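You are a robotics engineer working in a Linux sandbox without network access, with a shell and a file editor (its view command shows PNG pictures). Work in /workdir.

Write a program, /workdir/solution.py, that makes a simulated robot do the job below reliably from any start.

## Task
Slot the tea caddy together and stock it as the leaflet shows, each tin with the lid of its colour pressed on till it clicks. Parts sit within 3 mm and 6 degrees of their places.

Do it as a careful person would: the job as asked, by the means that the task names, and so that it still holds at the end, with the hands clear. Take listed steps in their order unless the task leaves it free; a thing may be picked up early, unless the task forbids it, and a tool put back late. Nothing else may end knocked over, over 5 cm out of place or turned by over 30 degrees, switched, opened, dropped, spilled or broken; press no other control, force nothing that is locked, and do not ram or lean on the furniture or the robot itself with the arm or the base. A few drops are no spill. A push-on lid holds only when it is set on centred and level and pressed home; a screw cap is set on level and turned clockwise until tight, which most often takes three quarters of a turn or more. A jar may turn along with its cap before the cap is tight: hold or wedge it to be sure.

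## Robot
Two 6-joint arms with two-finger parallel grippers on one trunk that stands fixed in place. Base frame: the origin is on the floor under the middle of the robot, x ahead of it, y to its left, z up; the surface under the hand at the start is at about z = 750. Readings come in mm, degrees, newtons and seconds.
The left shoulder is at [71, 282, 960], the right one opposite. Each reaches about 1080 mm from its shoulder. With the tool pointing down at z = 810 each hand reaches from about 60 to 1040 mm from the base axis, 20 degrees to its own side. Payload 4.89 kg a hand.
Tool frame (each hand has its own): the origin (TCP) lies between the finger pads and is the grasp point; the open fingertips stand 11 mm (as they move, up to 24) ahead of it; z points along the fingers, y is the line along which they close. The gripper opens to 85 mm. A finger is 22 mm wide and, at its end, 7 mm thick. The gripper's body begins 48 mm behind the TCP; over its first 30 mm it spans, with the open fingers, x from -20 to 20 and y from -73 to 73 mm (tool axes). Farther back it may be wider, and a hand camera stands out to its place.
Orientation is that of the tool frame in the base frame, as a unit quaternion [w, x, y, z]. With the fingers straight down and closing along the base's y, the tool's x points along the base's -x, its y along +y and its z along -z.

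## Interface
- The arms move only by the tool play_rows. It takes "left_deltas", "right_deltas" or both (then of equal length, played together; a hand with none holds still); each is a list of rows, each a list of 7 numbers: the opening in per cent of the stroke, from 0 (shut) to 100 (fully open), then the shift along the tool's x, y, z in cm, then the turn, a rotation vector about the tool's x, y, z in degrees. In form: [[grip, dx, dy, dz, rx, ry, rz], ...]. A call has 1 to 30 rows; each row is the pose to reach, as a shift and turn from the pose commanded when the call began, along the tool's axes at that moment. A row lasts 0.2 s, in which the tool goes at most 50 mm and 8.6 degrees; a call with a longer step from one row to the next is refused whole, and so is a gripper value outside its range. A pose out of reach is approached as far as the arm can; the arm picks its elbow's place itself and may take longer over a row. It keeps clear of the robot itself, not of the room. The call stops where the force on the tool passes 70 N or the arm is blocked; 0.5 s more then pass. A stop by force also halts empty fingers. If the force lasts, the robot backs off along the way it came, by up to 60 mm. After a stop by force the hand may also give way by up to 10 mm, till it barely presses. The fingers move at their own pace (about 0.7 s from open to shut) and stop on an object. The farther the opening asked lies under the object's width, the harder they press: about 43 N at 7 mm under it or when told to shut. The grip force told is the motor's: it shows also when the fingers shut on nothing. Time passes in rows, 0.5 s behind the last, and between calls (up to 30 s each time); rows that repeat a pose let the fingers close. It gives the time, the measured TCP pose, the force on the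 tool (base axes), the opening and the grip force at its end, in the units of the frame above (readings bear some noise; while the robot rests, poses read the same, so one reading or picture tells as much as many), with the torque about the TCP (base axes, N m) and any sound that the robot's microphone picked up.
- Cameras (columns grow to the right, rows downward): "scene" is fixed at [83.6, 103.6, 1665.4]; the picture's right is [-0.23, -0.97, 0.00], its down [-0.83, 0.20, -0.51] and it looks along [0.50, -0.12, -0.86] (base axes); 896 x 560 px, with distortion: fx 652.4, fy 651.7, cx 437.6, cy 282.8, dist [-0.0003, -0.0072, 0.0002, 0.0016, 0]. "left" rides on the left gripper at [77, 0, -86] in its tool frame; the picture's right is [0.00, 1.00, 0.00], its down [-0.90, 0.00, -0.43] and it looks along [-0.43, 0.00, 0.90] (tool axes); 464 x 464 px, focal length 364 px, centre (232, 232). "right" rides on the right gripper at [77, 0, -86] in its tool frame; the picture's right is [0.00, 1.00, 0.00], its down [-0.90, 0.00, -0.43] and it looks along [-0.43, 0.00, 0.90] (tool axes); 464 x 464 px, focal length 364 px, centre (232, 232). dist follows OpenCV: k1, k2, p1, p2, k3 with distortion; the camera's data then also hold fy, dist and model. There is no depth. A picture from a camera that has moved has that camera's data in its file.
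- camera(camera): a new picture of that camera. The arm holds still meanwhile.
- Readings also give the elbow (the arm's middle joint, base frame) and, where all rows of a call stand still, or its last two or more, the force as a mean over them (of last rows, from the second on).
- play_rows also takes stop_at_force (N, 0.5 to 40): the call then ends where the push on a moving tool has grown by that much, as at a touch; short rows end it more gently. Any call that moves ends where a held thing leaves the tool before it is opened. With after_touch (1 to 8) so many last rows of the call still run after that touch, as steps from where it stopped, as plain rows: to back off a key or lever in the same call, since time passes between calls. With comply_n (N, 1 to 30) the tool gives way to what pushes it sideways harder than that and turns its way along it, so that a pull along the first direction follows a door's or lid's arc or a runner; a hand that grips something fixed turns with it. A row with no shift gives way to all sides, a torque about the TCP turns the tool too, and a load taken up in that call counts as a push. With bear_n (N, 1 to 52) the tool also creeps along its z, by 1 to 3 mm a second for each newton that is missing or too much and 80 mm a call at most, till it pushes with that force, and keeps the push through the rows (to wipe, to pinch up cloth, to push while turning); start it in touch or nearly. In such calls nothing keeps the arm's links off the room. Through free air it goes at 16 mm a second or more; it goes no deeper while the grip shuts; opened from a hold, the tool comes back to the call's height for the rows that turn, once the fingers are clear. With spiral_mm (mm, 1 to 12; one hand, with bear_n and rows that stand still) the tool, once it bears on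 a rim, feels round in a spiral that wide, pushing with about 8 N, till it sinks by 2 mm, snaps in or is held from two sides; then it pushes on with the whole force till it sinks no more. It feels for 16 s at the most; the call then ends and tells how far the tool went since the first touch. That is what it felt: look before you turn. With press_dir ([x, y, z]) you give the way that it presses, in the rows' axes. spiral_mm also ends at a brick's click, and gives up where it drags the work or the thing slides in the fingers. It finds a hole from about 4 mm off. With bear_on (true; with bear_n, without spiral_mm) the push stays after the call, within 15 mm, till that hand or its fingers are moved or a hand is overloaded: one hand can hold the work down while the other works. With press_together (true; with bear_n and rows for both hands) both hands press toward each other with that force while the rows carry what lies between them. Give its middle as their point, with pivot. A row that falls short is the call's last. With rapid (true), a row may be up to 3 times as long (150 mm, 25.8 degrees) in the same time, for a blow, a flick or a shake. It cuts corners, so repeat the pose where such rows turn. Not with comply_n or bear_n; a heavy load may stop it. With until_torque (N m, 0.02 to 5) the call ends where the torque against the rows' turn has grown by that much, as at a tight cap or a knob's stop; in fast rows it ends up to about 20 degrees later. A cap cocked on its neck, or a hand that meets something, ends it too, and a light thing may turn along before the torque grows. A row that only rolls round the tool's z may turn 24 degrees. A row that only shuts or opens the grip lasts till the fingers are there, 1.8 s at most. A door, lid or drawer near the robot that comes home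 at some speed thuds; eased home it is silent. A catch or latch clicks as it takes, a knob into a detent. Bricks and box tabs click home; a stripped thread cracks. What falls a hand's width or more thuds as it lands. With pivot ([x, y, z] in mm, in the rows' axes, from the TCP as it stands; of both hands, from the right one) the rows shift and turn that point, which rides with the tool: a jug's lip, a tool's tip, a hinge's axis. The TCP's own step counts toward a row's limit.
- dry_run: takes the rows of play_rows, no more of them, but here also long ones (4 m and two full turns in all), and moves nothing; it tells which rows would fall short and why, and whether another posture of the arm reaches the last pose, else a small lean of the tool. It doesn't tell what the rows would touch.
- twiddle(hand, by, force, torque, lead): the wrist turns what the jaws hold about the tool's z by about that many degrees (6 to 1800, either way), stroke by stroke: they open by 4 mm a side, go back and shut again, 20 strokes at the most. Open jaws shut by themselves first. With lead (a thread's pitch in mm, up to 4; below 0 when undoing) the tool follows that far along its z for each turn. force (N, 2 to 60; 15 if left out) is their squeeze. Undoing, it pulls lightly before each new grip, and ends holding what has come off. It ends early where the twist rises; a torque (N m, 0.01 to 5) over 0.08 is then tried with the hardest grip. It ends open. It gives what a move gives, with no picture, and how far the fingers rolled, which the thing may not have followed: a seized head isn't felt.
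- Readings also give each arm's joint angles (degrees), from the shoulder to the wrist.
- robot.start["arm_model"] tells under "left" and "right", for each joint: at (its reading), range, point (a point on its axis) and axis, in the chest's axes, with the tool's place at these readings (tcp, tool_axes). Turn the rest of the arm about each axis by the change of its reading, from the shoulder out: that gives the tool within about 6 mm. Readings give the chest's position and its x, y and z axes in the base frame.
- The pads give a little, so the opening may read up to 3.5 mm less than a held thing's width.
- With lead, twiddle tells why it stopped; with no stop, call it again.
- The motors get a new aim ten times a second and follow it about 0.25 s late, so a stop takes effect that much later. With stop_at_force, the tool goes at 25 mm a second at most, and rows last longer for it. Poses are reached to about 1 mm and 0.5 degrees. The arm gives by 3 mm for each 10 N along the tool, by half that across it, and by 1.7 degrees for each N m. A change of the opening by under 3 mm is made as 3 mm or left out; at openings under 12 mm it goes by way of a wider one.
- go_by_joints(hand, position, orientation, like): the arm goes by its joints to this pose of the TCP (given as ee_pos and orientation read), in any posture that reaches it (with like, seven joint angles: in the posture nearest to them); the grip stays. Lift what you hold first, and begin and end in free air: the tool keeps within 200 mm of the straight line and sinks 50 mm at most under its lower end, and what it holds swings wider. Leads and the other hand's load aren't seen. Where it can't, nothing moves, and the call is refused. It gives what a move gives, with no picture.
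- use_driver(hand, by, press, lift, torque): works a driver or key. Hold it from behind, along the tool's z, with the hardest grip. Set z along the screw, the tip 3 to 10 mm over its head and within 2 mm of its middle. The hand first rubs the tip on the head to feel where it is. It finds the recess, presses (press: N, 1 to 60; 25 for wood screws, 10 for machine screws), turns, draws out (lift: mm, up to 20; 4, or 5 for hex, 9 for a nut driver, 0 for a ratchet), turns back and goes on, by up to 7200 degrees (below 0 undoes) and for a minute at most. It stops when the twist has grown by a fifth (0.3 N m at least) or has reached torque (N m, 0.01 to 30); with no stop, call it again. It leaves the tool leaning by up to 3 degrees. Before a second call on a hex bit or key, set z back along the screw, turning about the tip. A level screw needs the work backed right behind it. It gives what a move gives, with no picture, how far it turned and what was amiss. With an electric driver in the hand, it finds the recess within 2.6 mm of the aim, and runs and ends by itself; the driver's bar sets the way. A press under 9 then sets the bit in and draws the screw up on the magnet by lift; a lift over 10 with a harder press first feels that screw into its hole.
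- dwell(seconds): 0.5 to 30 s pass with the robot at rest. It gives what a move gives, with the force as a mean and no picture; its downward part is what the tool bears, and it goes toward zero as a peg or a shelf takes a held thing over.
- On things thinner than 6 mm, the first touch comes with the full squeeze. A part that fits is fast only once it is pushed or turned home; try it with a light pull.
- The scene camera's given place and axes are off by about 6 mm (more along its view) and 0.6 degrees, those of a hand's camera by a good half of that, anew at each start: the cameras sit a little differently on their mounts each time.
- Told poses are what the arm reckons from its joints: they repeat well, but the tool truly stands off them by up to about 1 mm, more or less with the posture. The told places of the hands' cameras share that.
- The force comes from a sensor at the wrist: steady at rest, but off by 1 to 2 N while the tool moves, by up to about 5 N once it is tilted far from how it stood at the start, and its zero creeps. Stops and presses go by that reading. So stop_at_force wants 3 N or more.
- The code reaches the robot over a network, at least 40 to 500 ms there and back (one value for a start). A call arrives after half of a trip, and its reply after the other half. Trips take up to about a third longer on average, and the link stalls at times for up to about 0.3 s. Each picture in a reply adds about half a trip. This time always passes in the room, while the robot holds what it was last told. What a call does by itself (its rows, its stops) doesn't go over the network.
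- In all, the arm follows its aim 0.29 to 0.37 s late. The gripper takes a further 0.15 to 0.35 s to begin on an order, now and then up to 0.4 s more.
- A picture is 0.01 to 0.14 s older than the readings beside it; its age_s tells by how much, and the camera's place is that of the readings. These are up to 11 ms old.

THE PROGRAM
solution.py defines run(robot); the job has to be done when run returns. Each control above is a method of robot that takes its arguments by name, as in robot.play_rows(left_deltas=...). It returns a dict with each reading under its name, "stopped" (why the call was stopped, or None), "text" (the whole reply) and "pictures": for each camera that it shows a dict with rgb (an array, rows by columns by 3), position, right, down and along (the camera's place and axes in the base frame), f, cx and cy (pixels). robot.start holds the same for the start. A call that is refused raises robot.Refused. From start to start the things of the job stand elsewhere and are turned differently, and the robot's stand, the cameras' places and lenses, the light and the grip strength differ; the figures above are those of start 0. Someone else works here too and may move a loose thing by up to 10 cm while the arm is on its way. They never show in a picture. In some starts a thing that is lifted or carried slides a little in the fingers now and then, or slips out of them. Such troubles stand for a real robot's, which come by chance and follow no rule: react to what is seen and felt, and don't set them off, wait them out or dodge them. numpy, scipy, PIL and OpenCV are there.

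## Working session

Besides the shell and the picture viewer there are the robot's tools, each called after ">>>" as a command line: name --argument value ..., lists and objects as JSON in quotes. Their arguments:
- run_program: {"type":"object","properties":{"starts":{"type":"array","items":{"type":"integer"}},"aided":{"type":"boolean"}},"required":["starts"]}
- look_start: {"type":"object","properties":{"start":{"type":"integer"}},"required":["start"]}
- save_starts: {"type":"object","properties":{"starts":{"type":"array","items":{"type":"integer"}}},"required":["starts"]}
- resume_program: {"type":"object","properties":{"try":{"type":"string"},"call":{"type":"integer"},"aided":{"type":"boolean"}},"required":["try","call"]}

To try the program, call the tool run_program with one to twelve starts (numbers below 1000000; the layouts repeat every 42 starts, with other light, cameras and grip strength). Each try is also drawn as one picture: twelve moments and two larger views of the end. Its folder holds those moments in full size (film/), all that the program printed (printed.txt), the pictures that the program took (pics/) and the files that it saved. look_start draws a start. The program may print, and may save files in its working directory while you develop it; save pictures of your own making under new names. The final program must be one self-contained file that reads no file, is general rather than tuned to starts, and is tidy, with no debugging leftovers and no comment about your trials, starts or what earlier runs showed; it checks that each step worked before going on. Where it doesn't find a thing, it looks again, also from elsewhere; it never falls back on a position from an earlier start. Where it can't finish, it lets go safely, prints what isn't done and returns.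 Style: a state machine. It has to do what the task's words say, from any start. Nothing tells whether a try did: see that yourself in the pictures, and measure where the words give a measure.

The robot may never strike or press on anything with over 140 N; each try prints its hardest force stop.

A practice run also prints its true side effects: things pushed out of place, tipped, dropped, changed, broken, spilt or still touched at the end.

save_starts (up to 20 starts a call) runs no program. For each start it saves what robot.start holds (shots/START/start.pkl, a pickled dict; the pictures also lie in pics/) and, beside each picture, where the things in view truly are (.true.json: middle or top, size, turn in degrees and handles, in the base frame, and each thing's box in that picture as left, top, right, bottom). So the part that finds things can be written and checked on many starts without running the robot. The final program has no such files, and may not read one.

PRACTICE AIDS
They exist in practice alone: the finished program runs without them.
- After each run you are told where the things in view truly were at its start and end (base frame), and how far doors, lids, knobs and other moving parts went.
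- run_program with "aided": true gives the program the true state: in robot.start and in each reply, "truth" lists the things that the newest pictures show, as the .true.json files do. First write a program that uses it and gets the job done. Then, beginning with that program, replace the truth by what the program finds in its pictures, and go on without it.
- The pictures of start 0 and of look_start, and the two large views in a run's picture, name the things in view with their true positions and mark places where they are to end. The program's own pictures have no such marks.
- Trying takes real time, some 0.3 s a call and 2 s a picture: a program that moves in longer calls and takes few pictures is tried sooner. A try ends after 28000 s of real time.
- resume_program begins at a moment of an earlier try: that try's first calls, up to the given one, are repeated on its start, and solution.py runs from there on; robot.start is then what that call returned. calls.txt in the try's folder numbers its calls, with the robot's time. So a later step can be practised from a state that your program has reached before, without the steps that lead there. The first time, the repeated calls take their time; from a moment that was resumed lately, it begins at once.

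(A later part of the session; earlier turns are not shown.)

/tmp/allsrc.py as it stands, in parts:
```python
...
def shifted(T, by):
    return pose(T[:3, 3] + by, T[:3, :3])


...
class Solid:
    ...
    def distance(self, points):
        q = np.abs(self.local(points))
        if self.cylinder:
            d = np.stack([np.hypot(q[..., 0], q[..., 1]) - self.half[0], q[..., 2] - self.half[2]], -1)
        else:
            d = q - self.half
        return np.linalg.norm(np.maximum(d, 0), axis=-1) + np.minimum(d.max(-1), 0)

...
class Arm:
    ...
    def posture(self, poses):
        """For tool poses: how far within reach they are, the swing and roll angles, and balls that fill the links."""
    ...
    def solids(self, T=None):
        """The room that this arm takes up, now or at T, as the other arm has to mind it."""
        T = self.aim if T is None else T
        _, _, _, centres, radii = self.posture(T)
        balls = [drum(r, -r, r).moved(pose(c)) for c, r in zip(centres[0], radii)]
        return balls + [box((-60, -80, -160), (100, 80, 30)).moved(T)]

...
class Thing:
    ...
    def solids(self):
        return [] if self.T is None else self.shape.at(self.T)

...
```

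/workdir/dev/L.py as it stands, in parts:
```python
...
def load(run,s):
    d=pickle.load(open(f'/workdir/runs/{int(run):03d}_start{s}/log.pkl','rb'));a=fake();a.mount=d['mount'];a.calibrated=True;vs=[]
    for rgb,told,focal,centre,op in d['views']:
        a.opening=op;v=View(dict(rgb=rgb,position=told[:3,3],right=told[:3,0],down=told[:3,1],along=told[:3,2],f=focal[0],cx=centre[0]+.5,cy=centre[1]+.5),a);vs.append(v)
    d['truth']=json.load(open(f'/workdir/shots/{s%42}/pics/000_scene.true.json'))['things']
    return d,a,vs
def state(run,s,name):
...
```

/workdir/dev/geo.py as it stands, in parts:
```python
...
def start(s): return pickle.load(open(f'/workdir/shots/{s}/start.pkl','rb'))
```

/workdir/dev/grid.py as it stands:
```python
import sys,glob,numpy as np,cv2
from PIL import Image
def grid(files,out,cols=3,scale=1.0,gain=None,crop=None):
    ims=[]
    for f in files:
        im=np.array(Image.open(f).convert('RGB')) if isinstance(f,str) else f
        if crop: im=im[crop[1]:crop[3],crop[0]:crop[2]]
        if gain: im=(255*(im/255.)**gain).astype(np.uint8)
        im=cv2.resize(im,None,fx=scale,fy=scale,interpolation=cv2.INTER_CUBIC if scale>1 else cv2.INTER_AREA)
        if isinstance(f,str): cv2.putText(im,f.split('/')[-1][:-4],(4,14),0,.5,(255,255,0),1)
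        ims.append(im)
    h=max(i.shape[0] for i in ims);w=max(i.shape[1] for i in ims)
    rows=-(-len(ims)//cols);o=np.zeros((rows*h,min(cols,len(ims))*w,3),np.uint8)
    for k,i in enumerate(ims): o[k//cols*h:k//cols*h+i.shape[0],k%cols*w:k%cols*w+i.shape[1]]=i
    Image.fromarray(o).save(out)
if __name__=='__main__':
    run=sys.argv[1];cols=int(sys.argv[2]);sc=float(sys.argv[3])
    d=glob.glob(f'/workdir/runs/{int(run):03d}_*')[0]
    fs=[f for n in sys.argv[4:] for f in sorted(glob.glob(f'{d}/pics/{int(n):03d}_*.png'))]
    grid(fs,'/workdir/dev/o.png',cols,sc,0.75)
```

View /workdir/runs/036_start151/film.png

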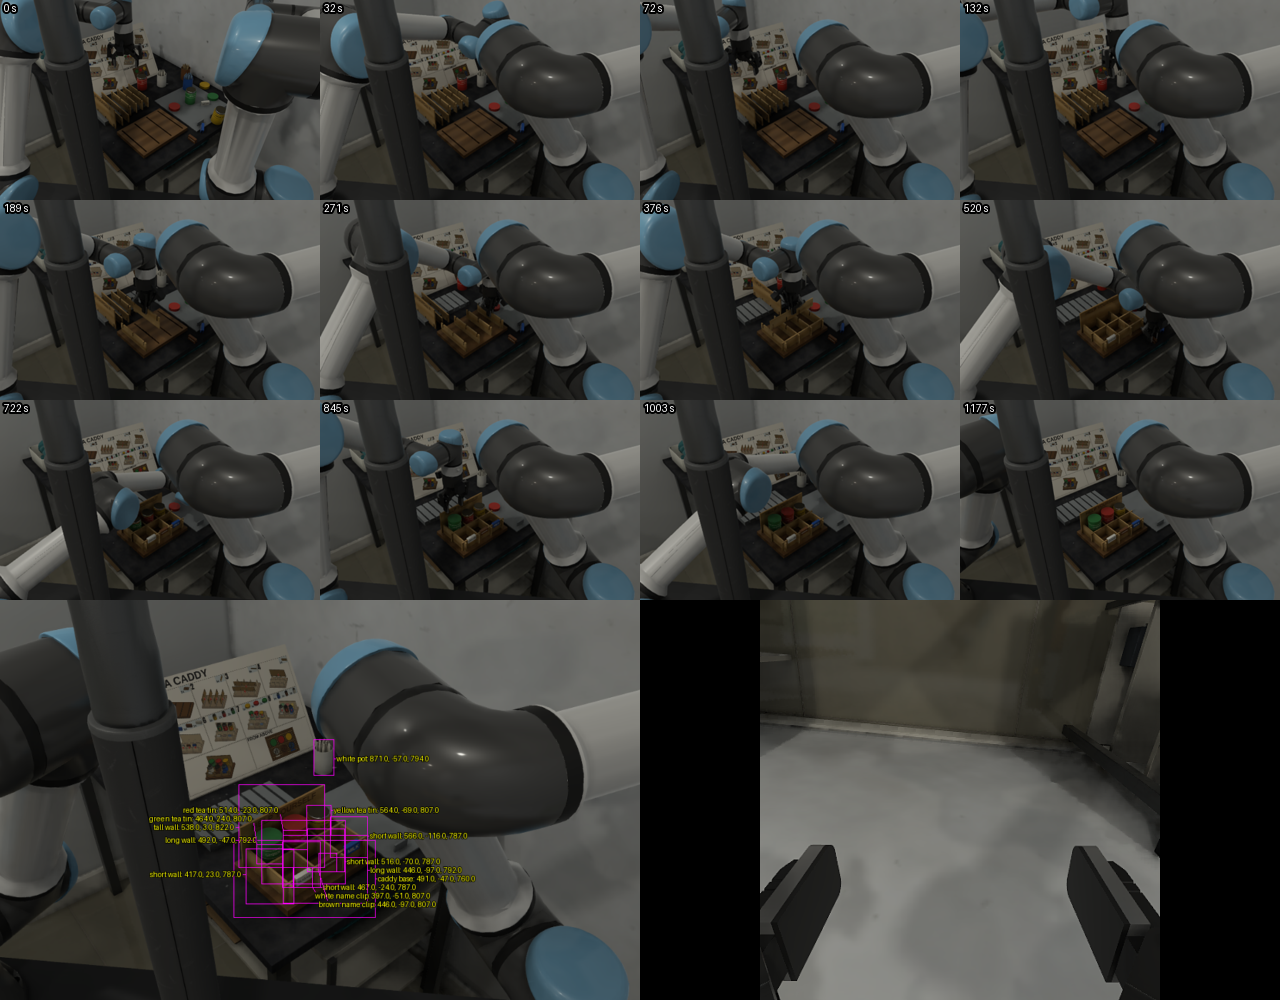

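```bash
cd /workdir && head -40 runs/036_start151/log.txt | cut -c1-200; sed -n '2785,2800p;2897,2910p;2927,2940p' runs/036_start151/trace.txt | cut -c1-300 | grep -v right_; ls runs/036_start151 | grep -E 'state_(33|34|41|42)'; ls runs/036_start151/film
```

```text
find_caddy None call 0 pic 0 t 0 
   calibrate left [2.1, -1.8, -3.4, 0.3, -0.2, -0.0] [0.0, 0.0, 0.0]
survey None call 18 pic 9 t 29 None
   balance left -0.014
   find green lid 16 0.94 ([602.0, 165.2, 6.0], 0)
   find red lid 16 0.93 ([395.0, 226.3, 6.0], 0)
   find yellow lid 16 0.96 ([655.0, 267.6, -0.0], 0)
   find green tin 16 0.74 ([489.3, 214.4, 6.0], 0)
   find red tin 16 0.9 ([386.7, 468.2, 0.0], 0)
   find yellow tin 16 0.83 ([480.3, 38.3, 4.5], 11)
   find white pot 16 0.96 ([485.6, 425.5, 0.0], 0)
   find brown pot 16 0.96 ([631.0, 392.5, -0.0], 0)
   find blue pot 16 0.89 ([563.4, 306.4, 6.0], 0)
   find white name clip 16 0.79 ([529.0, 151.3, 6.0], 0)
   find brown name clip 16 0.75 ([306.9, 21.4, 0.1], 0)
   find blue name clip 16 0.9 ([385.5, 41.2, 5.0], 16)
   relocate base [0.1, 0.0]
   relocate base [0.2, 0.0]
sight short wall call 57 pic 25 t 132 
   fit short wall 1 0.9 [0.3, 0.3]
   plan left final 4.6 lean 0 open 16.0
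   fit_level 1 0.88 [0.3, 0.1]
   fit short wall 2 0.9 [0.4, 0.2]
   fit_held [-0.3, -0.3, -0.2]
   feel 6 True -0.0 [0.1, 0.0, 0.1]
   feel 18 True -0.1 [-0.2, 0.0, 1.0]
   fit_level 1 0.92 [0.6, 0.0]
   fit short wall 1 0.92 [0.8, 0.3]
   error [0.0, -0.0, 0.0] True
sight short wall call 76 pic 29 t 172 
   fit short wall 1 0.86 [0.2, 0.1]
   plan left final 4.6 lean 0 open 16.0
   fit_level 1 0.98 [0.6, 0.0]
   fit short wall 2 0.89 [0.4, 0.3]
   fit_held [0.3, 0.3, 0.1]
   feel 6 True -0.2 [0.0, -0.1, 0.4]
   feel 18 True -0.2 [-0.7, 0.1, 2.0]
   fit_level 1 0.9 [0.5, 0.0]
   fit short wall 1 0.9 [0.4, 0.2]
   error [0.0, 0.0, 0.0] True
#337 play_rows [('stop_at_force', 8)]
clock: 721.9
left_ee_pos: [761.6, -318.6, 804.8]
left_force: [0.0, 1.0, 0.0]
left_opening: 66.0
left_gripper_force: 0.0
left joints allow a turn about the tool's z of: [180.0, -160.0]
the left forearm leant on something, up to 76 N
hardest press of base, trunk or arm so far: 76 N
stops so far: 1
stopped in row 18 (left hand): the arm was blocked (forearm on something outside); the commanded pose is now the measured one
#338 play_rows []
#347 play_rows [('stop_at_force', 8)]
clock: 738.3
left_ee_pos: [760.3, -318.7, 801.0]
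left_force: [0.0, 1.2, 1.3]
left_opening: 66.0
left_gripper_force: 0.0
left joints allow a turn about the tool's z of: [180.0, -160.0]
the left forearm leant on something, up to 57 N
hardest press of base, trunk or arm so far: 76 N
stops so far: 1
#349 play_rows [('stop_at_force', 25)]
clock: 742.8
left_ee_pos: [731.4, -301.2, 824.0]
left_force: [0.4, 1.0, 1.1]
left_opening: 66.0
left_gripper_force: 0.0
left joints allow a turn about the tool's z of: [180.0, -160.0]
the left forearm leant on something, up to 55 N
hardest press of base, trunk or arm so far: 76 N
stops so far: 1
state_330_check.pkl
state_332_sight.pkl
state_334_choose.pkl
state_337_recover.pkl
state_339_sight.pkl
state_342_choose.pkl
state_347_recover.pkl
state_349_recover.pkl
state_413_check.pkl
state_417_sight.pkl
state_420_choose.pkl
state_420_recover.pkl
state_422_sight.pkl
state_424_choose.pkl
state_424_recover.pkl
state_426_sight.pkl
state_428_choose.pkl
state_428_recover.pkl
00_0s.png
01_32s.png
02_72s.png
03_132s.png
04_189s.png
05_271s.png
06_376s.png
07_520s.png
08_722s.png
09_845s.png
10_1003s.png
11_1177s.png
```

```bash
cd /workdir && cat src/a_head.py src/e_parts.py; sed -n 285,335p src/h_cell.py
```

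```text
"""Assembles and stocks the tea caddy. Lengths are in mm, angles in degrees, forces in N."""
import collections
import functools
import itertools
import re

import cv2
import numpy as np
from numpy.linalg import inv
from scipy import ndimage
from scipy.spatial.transform import Rotation

X, Y, Z = np.eye(3)
HANDS = ("left", "right")


# ---------------------------------------------------------------- poses

def unit(v):
    v = np.asarray(v, float)
    return v / np.maximum(np.linalg.norm(v, axis=-1, keepdims=True), 1e-12)


def turn(vector):
    return Rotation.from_rotvec(np.asarray(vector, float), degrees=True).as_matrix()


def turn_of(matrix):
    return Rotation.from_matrix(matrix[:3, :3]).as_rotvec(degrees=True)


def pose(position=(0, 0, 0), axes=None):
    T = np.eye(4)
    T[:3, 3] = position
    if axes is not None:
        T[:3, :3] = axes
    return T


def flat(position, yaw=0.0):
    return pose(position, turn(Z * yaw))


def apply(T, points):
    return np.asarray(points, float) @ T[:3, :3].T + T[:3, 3]


def shifted(T, by):
    return pose(T[:3, 3] + by, T[:3, :3])


def lifted(T, height):
    return shifted(T, (height - T[2, 3]) * Z)


def nudged(T, step):
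    """T shifted and turned along its own axes by the six numbers of step."""
    return T @ pose(step[:3], turn(step[3:6]))


def stepped(T, step, about):
    """T carried along as the pose about is nudged by step."""
    return nudged(about, step) @ inv(about) @ T


def between(A, B, share):
    return pose(A[:3, 3] + share * (B[:3, 3] - A[:3, 3]), A[:3, :3] @ turn(share * turn_of(inv(A) @ B)))


def apart(A, B):
    """The distance and the angle between two poses."""
    return np.linalg.norm(A[:3, 3] - B[:3, 3]), np.linalg.norm(turn_of(inv(A) @ B))


def heading(v):
    return np.degrees(np.arctan2(v[1], v[0]))


def wrap(angle, period=360.0):
    return (angle + period / 2) % period - period / 2


def angle_between(a, b):
    return np.degrees(np.arccos(np.clip(unit(a) @ unit(b), -1, 1)))


def hand_down(yaw, lean=0.0):
    """Tool axes with the fingers down and the camera facing yaw; lean tips the fingers that way."""
    return turn(Z * yaw) @ turn(Y * (180 - lean))


# ---------------------------------------------------------------- the parts
# Each shape's origin is the middle of its underside. The caddy's x runs from left to right, its y to the back.

TABLE_Z = 750.0
TABLE_WIDTH = 695.0
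BASE_TOP, GROOVE_FLOOR, PITCH = 20.0, 10.0, 68.0
WALL_TOP = BASE_TOP + 44.0
NOTCH_DEPTH = 22.0
TRAY_TOP, FIN_TOP = 6.0, 26.5
RACK_FLOOR, RACK_PITCH = 8.0, 34.0
TIN_HEIGHT, POT_HEIGHT, LID_HEIGHT, CLIP_HEIGHT = 74.0, 70.0, 14.0, 21.0
CLIP_DEPTH, LID_SEAT = 17.4, 65.7
TEA_COLOURS, POT_COLOURS = ("green", "red", "yellow"), ("white", "brown", "blue")


def outline(x0, y0, x1, y1, z):
    corners = [(x0, y0, z), (x1, y0, z), (x1, y1, z), (x0, y1, z)]
    return list(zip(corners, corners[1:] + corners[:1]))


def box_lines(x0, y0, z0, x1, y1, z1):
    return (outline(x0, y0, x1, y1, z0) + outline(x0, y0, x1, y1, z1)
            + [((x, y, z0), (x, y, z1)) for x in (x0, x1) for y in (y0, y1)])


def wall_shape(length, height, notches, from_top):
    """A 5 mm board along x with notches in its upper or lower edge."""
    cut, back = (height, 0.0) if from_top else (0.0, height)
    floor = height - NOTCH_DEPTH if from_top else NOTCH_DEPTH
    lead = cut + 1.5 * np.sign(floor - cut)
    ends = [-length / 2] + [x + side * 2.8 for x in notches for side in (-1, 1)] + [length / 2]
    detail, lines = [box((ends[0], -2.5, back), (ends[-1], 2.5, floor))], []
    for x0, x1 in zip(ends[::2], ends[1::2]):
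        detail.append(box((x0, -2.5, back), (x1, 2.5, lead)))
        detail.append(box((x0 + 1.5 * (x0 > ends[0]), -2.5, back), (x1 - 1.5 * (x1 < ends[-1]), 2.5, cut)))
        lines += [((x0 + 1, y, cut), (x1 - 1, y, cut)) for y in (-2.5, 2.5)]
    for y in (-2.5, 2.5):
        lines += [((ends[0], y, back), (ends[-1], y, back))] + [((x, y, 0), (x, y, height)) for x in (ends[0], ends[-1])]
        lines += [((x, y, floor), (x, y, lead)) for x in ends[1:-1]] + [((x - 2.2, y, floor), (x + 2.2, y, floor)) for x in notches]
    lines += [((x, -2.2, z), (x, 2.2, z)) for x in (ends[0], ends[-1]) for z in (0, height)]
    lines += [((x, -2.2, z), (x, 2.2, z)) for x in ends[1:-1] for z in (floor, lead)]
    return Shape([box((ends[0], -2.5, 0), (ends[-1], 2.5, height))], lines, detail=detail)


def joined(parts, spacing):
    """One shape made of (shape, pose) pairs."""
    return Shape([solid for shape, T in parts for solid in shape.at(T)],
                 [apply(T, line) for shape, T in parts for line in shape.lines
                  if np.linalg.norm(np.subtract(*line)) > 30], spacing=spacing,
                 detail=[solid.moved(T) for shape, T in parts for solid in shape.detail])


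GROOVES = PITCH * np.array([-1.5, -0.5, 0.5, 1.5])
BASE = Shape([box((-123, -90, 0), (123, 90, BASE_TOP))], outline(-123, -90, 123, 90, BASE_TOP))
GROOVED_BASE = Shape(BASE.solids, BASE.lines + [((x + s, -78, BASE_TOP), (x + s, 78, BASE_TOP)) for x in GROOVES for s in (-3, 3)])
SHORT_WALL = wall_shape(160, 54, (-PITCH, 0, PITCH), True)
LONG_WALL = wall_shape(228, 44, GROOVES, False)
TALL_WALL = wall_shape(228, 105, GROOVES, False)
WALL_NAMES = {SHORT_WALL: "short wall", LONG_WALL: "long wall", TALL_WALL: "tall wall"}
WALL_PLACES = ([(SHORT_WALL, flat((x, 0, GROOVE_FLOOR), 90)) for x in GROOVES]
               + [(shape, flat((0, y, BASE_TOP))) for shape, y in zip((LONG_WALL, LONG_WALL, TALL_WALL), (-PITCH, 0, PITCH))])
TIN = Shape([drum(26, 0, 64), drum(24, 60, TIN_HEIGHT)], rims=[(26, 0), (24.3, 73.1), (22.65, 73.7)], sides=[(26.25, 2, 60)],
            spacing=3, detail=[drum(26, 0, 62), drum(24.2, 60, 72.9), drum(22.65, 60, 73.7)])
POT = Shape([drum(25, 0, POT_HEIGHT), drum(22, 60, 88)], rims=[(25, 0), (25.1, POT_HEIGHT), (22.8, POT_HEIGHT)],
            sides=[(25.15, 2, 68)], spacing=3, detail=[drum(25, 0, POT_HEIGHT), drum(20.5, 60, 86)])
LID = Shape([drum(27.3, 0, LID_HEIGHT)], rims=[(27.3, 0), (27.2, LID_HEIGHT - 0.2)], sides=[(27.3, 1, 13)], spacing=3)
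# The radii and heights at which a pot and a lid show their open ends, toward where and up to what angle.
MARKS = {POT: ((6, 14), (76, 80, 84), Z, 100), LID: ((22.5, 23.5), (0,), -Z, 62)}
CLIP = Shape([box((-20, -5.5, 0), (20, 5.5, CLIP_HEIGHT))], box_lines(-20, -5.5, 0, 20, 5.5, CLIP_HEIGHT), spacing=2)

TABLE = Shape([box((0, 0, -40), (TABLE_WIDTH, 1200, 0))],
              [((0, 0, 0), (TABLE_WIDTH, 0, 0))] + [((x, 0, 0), (x, 700, 0)) for x in (0, TABLE_WIDTH)], spacing=10)
ROOM_WALL = box((TABLE_WIDTH, -2000, -750), (TABLE_WIDTH + 400, 2500, 1500))
TRAY = Shape([box((-130, -145, 0), (130, 145, TRAY_TOP))] + [box((x - 20, -124, 0), (x + 20, -119.4, FIN_TOP)) for x in (-80, 4, 88)],
             outline(-130, -145, 130, 145, TRAY_TOP), spacing=8)
RACK = Shape([box((-126, -60, 0), (126, 60, 22))], outline(-126, -60, 126, 60, 22), spacing=8)
RACK_WALLS = [TALL_WALL, LONG_WALL, LONG_WALL] + [SHORT_WALL] * 4
SHEET = pose((0, 0, 8.5), turn(X * 59.7))
LEAFLET = Shape([box((-210, 0, -4), (210, 299, 0)).moved(SHEET), box((-210, 0, 0), (210, 170, 4)),
                 box((-210, 100, 0), (210, 170, 170))],
                [apply(SHEET, line) for line in outline(-210, 0, 210, 299, 0)], spacing=8)
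LEAFLET.detail = []
PLAN_MIDDLE, PLAN_PITCH, PLAN_TINS, PLAN_POTS, PLAN_CLIPS = 100.6, 25.6, 58.0, 32.5, 19.3
ROBOT_BODY = [box((-110, -520, 0), (150, 520, 800)), drum(45, 800, 1500).moved(pose((-40, 0, 0))),
              drum(70, 790, 900).moved(pose((60, 420, 0))), drum(70, 790, 900).moved(pose((60, -420, 0)))]

# The middles of the areas in which the fixtures are searched for, along the table's axes.
BASE_ON_TABLE, RACK_ON_TABLE = flat((185, 160, 0)), flat((199, 390, 0))
TRAY_ON_TABLE, LEAFLET_ON_TABLE = flat((485, 185, 0)), flat((320, 550, 0))
STOCK_AREA, LEAFLET_AREA = box((0, 0, 0), (TABLE_WIDTH, 1200, 120)), box((0, 490, 0), (TABLE_WIDTH - 130, 1200, 275))


def rack_slot(index):
    return flat(((index - 3) * RACK_PITCH, 0, RACK_FLOOR), 90)


FULL_RACK = joined([(shape, rack_slot(i)) for i, shape in enumerate(RACK_WALLS)], 8)
ON_TABLE = (8, 8, 1.0, 0, 0, 3)


    def find_standing(self, thing, views):
        def search(*searched):
            return find_loose(thing.shape, thing.colour, views, self.table.T, self.platforms(), self.tray.solids[1:],
                              self.hiders(searched))

        found = search(self.tray)
        if found[1] < SEEN and thing.lost_at is not None:
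            T, merit = search(self.tray, self.base, self.rack)
            found = (T, merit) if merit > SURE else found
        return found

    def find_slotted(self, wall, views):
        slots = [self.rack.T @ rack_slot(i) for i in range(len(RACK_WALLS))]
        slots += [self.base.T @ place for shape, place in WALL_PLACES if shape is wall.shape]
        found = [(None, 0.0)]
        for slot in slots:
            if nearest(slot[:3, 3] + 20 * Z, self.woodwork()) > 8:
                T = sweep(wall.shape, slot, views, self.hiders(), x=(40, 2), rx=(8, 2))
                found.append(fit_apart(wall.shape, wall.colour, T, views, self.hiders(), self.woodwork()))
        return max(found, key=merit_of)

    def amiss(self, parts, views):
        """Those of the parts whose places the views show without them."""
        def missing(part):
            hiders, skin = self.hiders([part]), apply(part.T, part.shape.skin)
            showing = [view for view in views if view.sees(skin, hiders).mean() > 0.6]
            return showing and colour_share(part.shape, part.T, part.colour, showing, hiders, True) < 0.2

        return [part for part in parts if missing(part)]

    def inspect(self, arm, thing, unlike=()):
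        """A close and slanted view of a thing: of a flat one from the side of a face, of a lying one from an end."""
        solid = thing.solids[0]
        across = solid.T[:3, 1] if upright(solid.T) else solid.T[:3, 2]
        eye = unlike[-1].eye if unlike else arm.shoulder
        across = across * np.sign(across @ (thing.middle - eye)) * (-1 if unlike else 1)
        if not solid.cylinder and upright(solid.T):
            toward = 0.5 * across - Z
        else:
            toward = 0.9 * across - Z if abs(solid.T[2, 2]) < 0.8 else None
        for scale in (1.0, 1.5):
            try:
                return self.look(arm, thing.middle + 0.5 * solid.half[2] * Z, scale * (190 + solid.half.max()), without=[thing],
                                 toward=toward, unlike=unlike, size=0.6 * min(solid.half[0], 25))
            except NoWay:
                continue
        raise NoWay(f"the {thing.name} cannot be looked at")
```

```bash
cd /workdir/dev && cat > t1.py <<'E'
from L import *
j=state(36,151,'337_recover');c=j.cell;a=c.left
T=a.tool
print(T)
print(c.readings['left_joint angles'],c.readings['left_elbow'])
w,sw,ro,cen,rad=a.posture(T)
print(w,sw,ro)
room=c.room()
for p,r in zip(cen[0],rad):
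    d=[(s.distance(p)-r) for s in room]
    i=int(np.argmin(d)); print(p,r,round(float(d[i]),1),i,room[i].T[:3,3],room[i].half)
print(c.table.T, c.base.T)
print(c.right.tool, c.right.calibrated)
print([ (np.round(s.distance(cen[0]).ravel()-rad,0).min()) for s in c.right.solids()])
E
python t1.py; cd ..; cut -c1-200 runs/036_start151/calls.txt | sed -n 34,58p; ls runs/036_start151/pics | head -40
```

```text
[[  -0.66    0.5     0.56  762.4 ]
 [   0.38    0.87   -0.32 -319.34]
 [  -0.64    0.     -0.77  804.83]
 [   0.      0.      0.      1.  ]]
[40.6, 76.7, 0.0, 32.8, 149.2, 96.9, 8.2] [370.0, 146.2, 1057.9]
[17.92] [-40.56] [8.23]
[ 59.9 420.  960.1] 70.0 -9.9 2 [ 60. 420. 845.] [70. 70. 55.]
[-29.83 315.15 960.1 ] 68.0 22.8 2 [ 60. 420. 845.] [70. 70. 55.]
[ 22.61 270.28 976.04] 52.0 61.5 2 [ 60. 420. 845.] [70. 70. 55.]
[ 75.05 225.4  991.98] 52.0 103.3 2 [ 60. 420. 845.] [70. 70. 55.]
[ 127.48  180.53 1007.92] 52.0 149.3 1 [ -40.    0. 1150.] [ 45.  45. 350.]
[ 179.92  135.66 1023.86] 52.0 161.4 1 [ -40.    0. 1150.] [ 45.  45. 350.]
[ 232.36   90.78 1039.8 ] 52.0 190.1 1 [ -40.    0. 1150.] [ 45.  45. 350.]
[ 284.79   45.91 1055.74] 68.0 182.2 15 [538.14   2.6  821.2 ] [114.    2.5  52.5]
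[ 374.52  150.76 1055.74] 66.0 145.0 15 [538.14   2.6  821.2 ] [114.    2.5  52.5]
[ 416.72  114.65 1036.34] 44.0 126.5 15 [538.14   2.6  821.2 ] [114.    2.5  52.5]
[ 456.1    80.94 1018.23] 44.0 100.6 15 [538.14   2.6  821.2 ] [114.    2.5  52.5]
[ 495.48   47.24 1000.12] 44.0 82.4 15 [538.14   2.6  821.2 ] [114.    2.5  52.5]
[534.87  13.54 982.01] 44.0 64.4 15 [538.14   2.6  821.2 ] [114.    2.5  52.5]
[574.25 -20.17 963.9 ] 44.0 46.4 15 [538.14   2.6  821.2 ] [114.    2.5  52.5]
[613.64 -53.87 945.79] 44.0 28.5 15 [538.14   2.6  821.2 ] [114.    2.5  52.5]
[672.09 -70.99 926.39] 52.0 20.0 15 [538.14   2.6  821.2 ] [114.    2.5  52.5]
[ 623.32 -127.97  926.39] 44.0 29.3 15 [538.14   2.6  821.2 ] [114.    2.5  52.5]
[ 554.06 -179.26  910.47] 50.0 50.7 17 [445.22 -96.74 790.82] [114.    2.5  22. ]
[ 568.71 -191.79  926.39] 50.0 71.4 17 [445.22 -96.74 790.82] [114.    2.5  22. ]
[ 613.33 -233.93 1009.21] 50.0 157.4 15 [538.14   2.6  821.2 ] [114.    2.5  52.5]
[ 627.29 -241.92  990.07] 50.0 151.9 15 [538.14   2.6  821.2 ] [114.    2.5  52.5]
[ 660.79 -261.12  944.14] 44.0 136.1 9 [ 623.95 -315.66  761.93] [20.    2.3  13.25]
[[  0.71   0.71   0.   227.46]
 [ -0.71   0.71   0.   -15.07]
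 [  0.     0.     1.   748.68]
 [  0.     0.     0.     1.  ]] [[  0.73   0.68   0.   491.65]
 [ -0.68   0.73   0.   -47.12]
 [  0.    -0.     1.   748.76]
 [  0.     0.     0.     1.  ]]
[[  -0.77    0.64    0.    290.57]
 [   0.64    0.77    0.   -613.2 ]
 [   0.      0.     -1.   1119.81]
 [   0.      0.      0.      1.  ]] False
[np.float64(380.0), np.float64(288.0), np.float64(274.0), np.float64(246.0), np.float64(222.0), np.float64(213.0), np.float64(221.0), np.float64(222.0), np.float64(329.0), np.float64(380.0), np.float64(404.0), np.float64(433.0), np.float64(466.0), np.float64(501.0), np.float64(540.0), np.float64(587.0), np.float64(538.0), np.float64(458.0), np.float64(462.0), np.float64(505.0), np.float64(491.0), np.float64(468.0), np.float64(376.0)]
34 69.2 s play_rows
35 69.4 s camera
36 72.3 s play_rows
37 72.4 s camera
38 90.4 s play_rows
39 94.4 s play_rows
40 94.5 s camera
41 98.9 s play_rows
42 103.3 s play_rows
43 103.4 s camera
44 105.0 s play_rows
45 105.2 s camera
46 107.3 s play_rows
47 107.4 s camera
48 114.6 s play_rows
49 118.7 s play_rows
50 118.8 s camera
51 123.4 s play_rows
52 127.8 s play_rows
53 127.9 s camera
54 129.6 s play_rows
55 129.8 s camera
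56 131.9 s play_rows
57 132.0 s camera
58 138.5 s play_rows
000_left.json
000_left.png
000_right.json
000_right.png
000_scene.json
000_scene.png
001_scene.json
001_scene.png
003_left.json
003_left.png
006_left.json
006_left.png
010_left.json
010_left.png
012_left.json
012_left.png
015_left.json
015_left.png
017_left.json
017_left.png
020_left.json
020_left.png
022_left.json
022_left.png
025_left.json
025_left.png
027_left.json
027_left.png
029_left.json
029_left.png
032_left.json
032_left.png
038_left.json
038_left.png
043_left.json
043_left.png
045_left.json
045_left.png
048_left.json
048_left.png
```

View /workdir/runs/036_start151/film/08_722s.png

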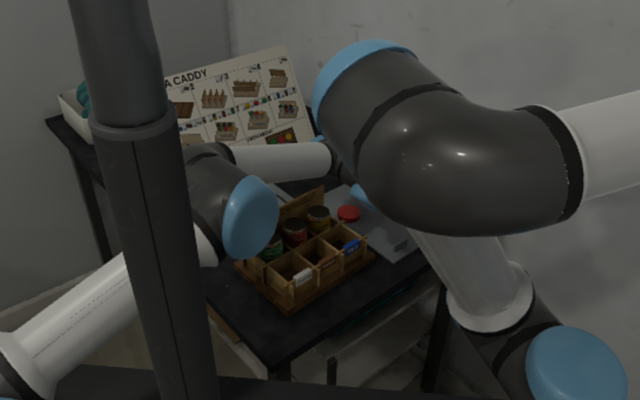

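```bash
cd /workdir && grep -l "leant on" runs/*/trace.txt | head -20; grep -h "leant on\|was blocked" runs/*/trace.txt | sort | uniq -c | cut -c1-200; python - <<'E'
import pickle
d=pickle.load(open('/workdir/shots/25/start.pkl','rb'))
import pprint
pprint.pprint(d['arm_model']['left'],width=160)
E
ls runs | sed 's/_.*//' | uniq -c | tail -20
```

```text
runs/017_start19/trace.txt
runs/036_start151/trace.txt
      1 stopped in row 18 (left hand): the arm was blocked (forearm on something outside); the commanded pose is now the measured one
      2 the left forearm leant on something, up to 55 N
      1 the left forearm leant on something, up to 57 N
      1 the left forearm leant on something, up to 76 N
      1 the right forearm leant on something, up to 19 N
      1 the right forearm leant on something, up to 21 N
      1 the right forearm leant on something, up to 4 N
      1 the right forearm leant on something, up to 9 N
{'at': [20.08, 11.26, 0.0, 84.51, 95.73, 89.98, 20.08],
 'axis': [[0.0, 0.0, -1.0],
          [0.3434, 0.9392, 0.0],
          [0.0, 0.0, 0.0],
          [0.3434, 0.9392, 0.0],
          [-0.3434, -0.9392, 0.0],
          [0.9392, -0.3434, -0.0007],
          [0.0008, 0.0001, 1.0]],
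 'point': [[60.0, 420.0, 0.0],
           [12.6, 290.4, 0.0],
           [12.6, 290.4, 0.0],
           [135.5, 384.9, 416.8],
           [501.8, 251.0, 377.4],
           [458.2, 131.7, 377.4],
           [552.1, 97.4, 277.3]],
 'range': [[-170.0, 170.0], [-95.0, 112.0], [0.0, 0.0], [2.0, 164.0], [-66.0, 273.0], [-170.0, 170.0], [-175.0, 175.0]],
 'slides': [False, False, False, False, False, False, False],
 'tcp': [551.9, 97.4, 135.3],
 'tool_axes': [[-1.0, 0.0001, 0.0008], [0.0001, 1.0, -0.0001], [-0.0008, -0.0001, -1.0]]}
      4 017
      4 018
      5 019
      6 020
      1 021
      1 022
      1 023
      2 024
      8 025
     10 026
      4 027
      4 028
      2 029
      3 030
      2 031
     12 032
     12 033
     12 034
     12 035
     12 036
```

```bash
cd /workdir && sed -n '2770,2945p' runs/036_start151/trace.txt | grep -E '^#|ee_pos|leant|reach' | grep -v right_ | cut -c1-200
```

```text
#335 play_rows []
left_ee_pos: [718.9, -292.7, 843.5]
#337 play_rows [('stop_at_force', 8)]
left_ee_pos: [761.6, -318.6, 804.8]
the left forearm leant on something, up to 76 N
#338 play_rows []
left_ee_pos: [762.2, -319.0, 806.8]
#339 play_rows [('stop_at_force', 25)]
left_ee_pos: [733.1, -302.7, 844.8]
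#340 play_rows []
left_ee_pos: [705.6, -288.3, 848.0]
#341 play_rows []
left_ee_pos: [705.7, -288.4, 847.9]
#343 play_rows []
left_ee_pos: [717.9, -294.0, 845.4]
#344 play_rows []
left_ee_pos: [717.9, -294.0, 845.6]
#345 play_rows []
left_ee_pos: [718.9, -292.6, 843.7]
#347 play_rows [('stop_at_force', 8)]
left_ee_pos: [760.3, -318.7, 801.0]
the left forearm leant on something, up to 57 N
#348 play_rows []
left_ee_pos: [760.1, -318.8, 800.7]
the left forearm leant on something, up to 55 N
#349 play_rows [('stop_at_force', 25)]
left_ee_pos: [731.4, -301.2, 824.0]
the left forearm leant on something, up to 55 N
#350 play_rows []
left_ee_pos: [731.4, -301.2, 824.0]
```

```bash
cd /workdir && grep -B7 "leant on" runs/017_start19/trace.txt | grep -E '^#|right_ee_pos|leant' | cut -c1-200; ls runs/017_start19 | head -80 | tr '\n' ' '; grep -c . runs/017_start19/log.txt; cat src/b_solid.py | head -60
```

```text
right_ee_pos: [1008.7, -92.5, 784.1]
the right forearm leant on something, up to 9 N
right_ee_pos: [1008.2, -92.9, 783.6]
the right forearm leant on something, up to 19 N
right_ee_pos: [1008.6, -92.6, 885.1]
the right forearm leant on something, up to 21 N
right_ee_pos: [494.7, 187.6, 884.0]
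the right forearm leant on something, up to 4 N
calls.txt film film.png log.txt pics printed.txt solution.py state_035_find_stock.pkl state_050_sight.pkl state_054_choose.pkl state_059_carry.pkl state_068_check.pkl state_070_sight.pkl state_072_choose.pkl state_077_carry.pkl state_085_check.pkl state_087_sight.pkl state_089_choose.pkl state_094_carry.pkl state_102_check.pkl state_110_check.pkl state_118_check.pkl state_128_check.pkl state_132_sight.pkl state_134_choose.pkl state_139_carry.pkl state_147_check.pkl state_149_sight.pkl state_151_choose.pkl state_156_carry.pkl state_164_check.pkl state_166_sight.pkl state_168_choose.pkl state_173_carry.pkl state_181_check.pkl state_183_sight.pkl state_185_choose.pkl state_185_sight.pkl state_187_choose.pkl state_192_carry.pkl state_199_check.pkl state_201_sight.pkl state_203_choose.pkl state_208_carry.pkl state_216_check.pkl state_218_sight.pkl state_220_choose.pkl state_225_carry.pkl state_233_check.pkl state_235_sight.pkl state_240_choose.pkl state_249_carry.pkl state_258_check.pkl state_258_sight.pkl state_266_choose.pkl state_271_carry.pkl state_279_check.pkl state_281_sight.pkl state_284_choose.pkl state_284_recover.pkl state_285_sight.pkl state_287_choose.pkl state_287_recover.pkl state_288_sight.pkl state_290_choose.pkl state_290_sight.pkl state_292_choose.pkl state_297_carry.pkl state_304_check.pkl state_306_sight.pkl state_308_choose.pkl state_318_carry.pkl state_325_check.pkl state_325_sight.pkl state_333_choose.pkl state_338_carry.pkl state_346_check.pkl state_363_recover.pkl state_364_sight.pkl state_374_recover.pkl 287

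# ---------------------------------------------------------------- solids

class Solid:
    """A box, or a cylinder about its own z, given by its pose and half sizes."""

    def __init__(self, T, half, cylinder=False):
        self.T, self.half, self.cylinder = T, np.asarray(half, float), cylinder

    def moved(self, T):
        return Solid(T @ self.T, self.half, self.cylinder)

    def local(self, points):
        return (points - self.T[:3, 3]) @ self.T[:3, :3]

    def distance(self, points):
        q = np.abs(self.local(points))
        if self.cylinder:
            d = np.stack([np.hypot(q[..., 0], q[..., 1]) - self.half[0], q[..., 2] - self.half[2]], -1)
        else:
            d = q - self.half
        return np.linalg.norm(np.maximum(d, 0), axis=-1) + np.minimum(d.max(-1), 0)

    def hides(self, eye, points, grow=0.0):
        """For each point: whether the solid, grown by so much, lies between it and the eye."""
        start, half = self.local(eye), np.maximum(self.half + grow, 0.01)
        way = self.local(points) - start
        way = np.where(np.abs(way) < 1e-9, 1e-9, way)
        one, other = (-half - start) / way, (half - start) / way
        enter, leave = np.minimum(one, other).max(-1), np.maximum(one, other).min(-1)
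        if self.cylinder:
            a, b = (way[..., :2] ** 2).sum(-1), way[..., :2] @ start[:2]
            root = np.sqrt(np.maximum(b * b - a * (start[:2] @ start[:2] - half[0] ** 2), 0))
            enter, leave = np.maximum(enter, (-b - root) / a), np.minimum(leave, (-b + root) / a)
        return (enter < leave) & (enter < 1) & (leave > 0)

    def skin(self, spacing):
        """Points on the surface, at most about spacing apart."""
        steps = [np.linspace(-h, h, max(2, int(np.ceil(2 * h / spacing)) + 1)) for h in self.half]
        grid = np.stack(np.meshgrid(*steps), -1).reshape(-1, 3)
        grid = grid[(np.abs(grid) > self.half - 1e-6).any(1)]
        if self.cylinder:
            grid[:, :2] *= (np.abs(grid[:, :2]).max(1) / np.maximum(np.hypot(*grid[:, :2].T), 1e-9))[:, None]
        return apply(self.T, grid)

    def corners(self):
        return self.skin(self.half[0] / 3 if self.cylinder else np.inf)


def box(low, high):
    low, high = np.array(low, float), np.array(high, float)
    return Solid(pose((low + high) / 2), np.abs(high - low) / 2)


def drum(radius, low, high):
    return Solid(pose((0, 0, (low + high) / 2)), (radius, radius, (high - low) / 2), cylinder=True)


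def nearest(points, solids, limit=60.0):
    """The distance of each point from the nearest solid, cut off at limit."""
```

```bash
cd /workdir && awk '/^#/{c=$0} /right_ee_pos/{p=$0} /leant on/{print c, p, $0}' runs/017_start19/trace.txt; ls runs/017_start19 | grep state | tail -22 | tr '\n' ' '; tail -30 runs/017_start19/log.txt | cut -c1-160
```

```text
#316 play_rows [('stop_at_force', 8)] right_ee_pos: [1008.7, -92.5, 784.1] the right forearm leant on something, up to 9 N
#317 play_rows [] right_ee_pos: [1008.2, -92.9, 783.6] the right forearm leant on something, up to 19 N
#318 play_rows [] right_ee_pos: [1008.6, -92.6, 885.1] the right forearm leant on something, up to 21 N
#319 play_rows [] right_ee_pos: [494.7, 187.6, 884.0] the right forearm leant on something, up to 4 N
state_496_sight.pkl state_506_recover.pkl state_507_sight.pkl state_517_recover.pkl state_518_sight.pkl state_528_recover.pkl state_529_sight.pkl state_539_recover.pkl state_540_sight.pkl state_550_recover.pkl state_551_sight.pkl state_561_recover.pkl state_562_sight.pkl state_572_recover.pkl state_573_sight.pkl state_583_recover.pkl state_584_sight.pkl state_594_recover.pkl state_595_sight.pkl state_605_recover.pkl state_606_sight.pkl state_616_finish.pkl sight brown name clip call 507 pic 149 t 1188 
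   follow base False [0.0, 0.0]
recover brown name clip call 517 pic 153 t 1212 the base is not to be found
sight brown name clip call 518 pic 153 t 1216 
   follow base False [0.0, 0.0]
recover brown name clip call 528 pic 157 t 1241 the base is not to be found
sight brown name clip call 529 pic 157 t 1245 
   follow base False [0.0, 0.0]
recover brown name clip call 539 pic 161 t 1269 the base is not to be found
sight brown name clip call 540 pic 161 t 1274 
   follow base False [0.0, 0.0]
recover brown name clip call 550 pic 165 t 1298 the base is not to be found
sight brown name clip call 551 pic 165 t 1302 
   follow base False [0.0, 0.0]
recover brown name clip call 561 pic 169 t 1326 the base is not to be found
sight brown name clip call 562 pic 169 t 1330 
   follow base False [0.0, 0.0]
recover brown name clip call 572 pic 173 t 1355 the base is not to be found
sight brown name clip call 573 pic 173 t 1359 
   follow base False [0.0, 0.0]
recover brown name clip call 583 pic 177 t 1383 the base is not to be found
sight brown name clip call 584 pic 177 t 1388 
   follow base False [0.0, 0.0]
recover brown name clip call 594 pic 181 t 1412 the base is not to be found
sight brown name clip call 595 pic 181 t 1416 
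   follow base False [0.0, 0.0]
recover brown name clip call 605 pic 185 t 1440 the base is not to be found
sight brown name clip call 606 pic 185 t 1444 
   follow base False [0.0, 0.0]
finish brown name clip call 616 pic 189 t 1468 
```

```bash
cd /workdir/dev && cat > t1.py <<'E'
from L import *
j=state(17,19,'318_carry');c=j.cell;a=c.right
T=a.tool; T=shifted(T,(0,0,783.6-885.1))
print(T)
print(c.readings['right_joint angles'],c.readings['right_elbow'])
w,sw,ro,cen,rad=a.posture(T)
print(w,sw,ro)
room=c.room()
for p,r in list(zip(cen[0],rad))[7:]:
    d=[(s.distance(p)-r) for s in room]
    i=int(np.argmin(d)); print(p,r,round(float(d[i]),1),i,room[i].T[:3,3],room[i].half)
print(c.table.T, c.base.T)
E
python t1.py; awk '/call 30[0-9]/{f=1} f' ../runs/017_start19/log.txt | head -30
```

```text
[[  -0.66   -0.54    0.52 1009.06]
 [  -0.43    0.84    0.33  -93.78]
 [  -0.62   -0.01   -0.79  782.72]
 [   0.      0.      0.      1.  ]]
[7.8, 66.9, 0.0, 39.4, 141.7, 75.4, -20.2] [446.2, -360.0, 1127.0]
[34.43] [7.77] [20.22]
[ 446.61 -228.27 1075.12] 68.0 219.5 18 [573.87 -79.02 785.84] [80.   2.5 27. ]
[ 465.27 -365.   1075.12] 66.0 213.8 4 [1072.55 -436.06 1123.86] [ 200. 2250. 1125.]
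[ 518.52 -357.74 1051.19] 44.0 203.3 4 [1072.55 -436.06 1123.86] [ 200. 2250. 1125.]
[ 568.22 -350.96 1028.85] 44.0 172.9 4 [1072.55 -436.06 1123.86] [ 200. 2250. 1125.]
[ 617.91 -344.18 1006.51] 44.0 142.6 4 [1072.55 -436.06 1123.86] [ 200. 2250. 1125.]
[ 667.61 -337.39  984.17] 44.0 112.2 4 [1072.55 -436.06 1123.86] [ 200. 2250. 1125.]
[ 717.31 -330.61  961.83] 44.0 81.8 4 [1072.55 -436.06 1123.86] [ 200. 2250. 1125.]
[ 767.   -323.83  939.49] 44.0 51.5 4 [1072.55 -436.06 1123.86] [ 200. 2250. 1125.]
[ 823.63 -341.34  915.55] 52.0 -9.0 4 [1072.55 -436.06 1123.86] [ 200. 2250. 1125.]
[ 813.49 -267.03  915.55] 44.0 43.2 28 [ 820.59 -234.68  821.87] [24. 24.  7.]
[ 781.95 -186.55  901.06] 50.0 31.5 28 [ 820.59 -234.68  821.87] [24. 24.  7.]
[ 802.14 -183.8   915.55] 50.0 41.8 28 [ 820.59 -234.68  821.87] [24. 24.  7.]
[ 869.84 -180.94  993.22] 50.0 73.7 4 [1072.55 -436.06 1123.86] [ 200. 2250. 1125.]
[ 882.88 -172.78  973.51] 50.0 70.3 4 [1072.55 -436.06 1123.86] [ 200. 2250. 1125.]
[ 914.16 -153.19  926.21] 44.0 44.0 32 [ 944.5  -200.05  827.93] [22. 22. 14.]
[[  0.71   0.71   0.   262.69]
 [ -0.71   0.71   0.    19.64]
 [  0.     0.     1.   748.86]
 [  0.     0.     0.     1.  ]] [[  0.72   0.7    0.   500.48]
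 [ -0.7    0.72  -0.    -7.01]
 [ -0.    -0.     1.   748.82]
 [  0.     0.     0.     1.  ]]
sight brown name clip call 306 pic 83 t 677 
   fit brown name clip 1 0.7 [1.7, 1.3]
   slot 0 None
   slot 21.0 0.025
   plan right STOPOVER 22.4 lean 41 open 51.0
   fit_level 1 0.57 [2.2, 2.6]
   fit brown name clip 2 0.84 [12.4, 9.8]
   fit_level 1 0.93 [0.5, 0.5]
   fit_held [-0.6, 0.4, 1.3]
   feel 6 True 0.1 [0.6, 0.1, -0.5]
sight brown name clip call 325 pic 86 t 722 
   fit brown name clip 1 1.0 [1.1, 0.3]
   slot 0 None
   slot 21.0 0.016
   plan left final 5.9 lean 0 open 22.0
   fit_level 1 0.79 [0.6, 0.3]
   fit brown name clip 2 0.87 [0.3, 0.3]
   fit_held [0.3, 0.6, 1.5]
   follow base True [1.0, 0.5]
   feel 6 True 0.9 [-0.2, -0.4, 0.8]
   feel 25 False -0.1 [-2.9, 2.5, 22.3]
   follow base False [0.0, 0.0]
   relocate base [0.5, 1.2]
   fit_level 1 0.52 [1.5, 0.0]
   fit brown name clip 1 0.44 [0.8, 4.4]
   follow base False [0.0, 0.0]
   error [1.8, 0.7, 2.8] False
recover brown name clip call 363 pic 97 t 803 the base is not to be found
sight brown name clip call 364 pic 97 t 808 
   follow base False [0.0, 0.0]
```

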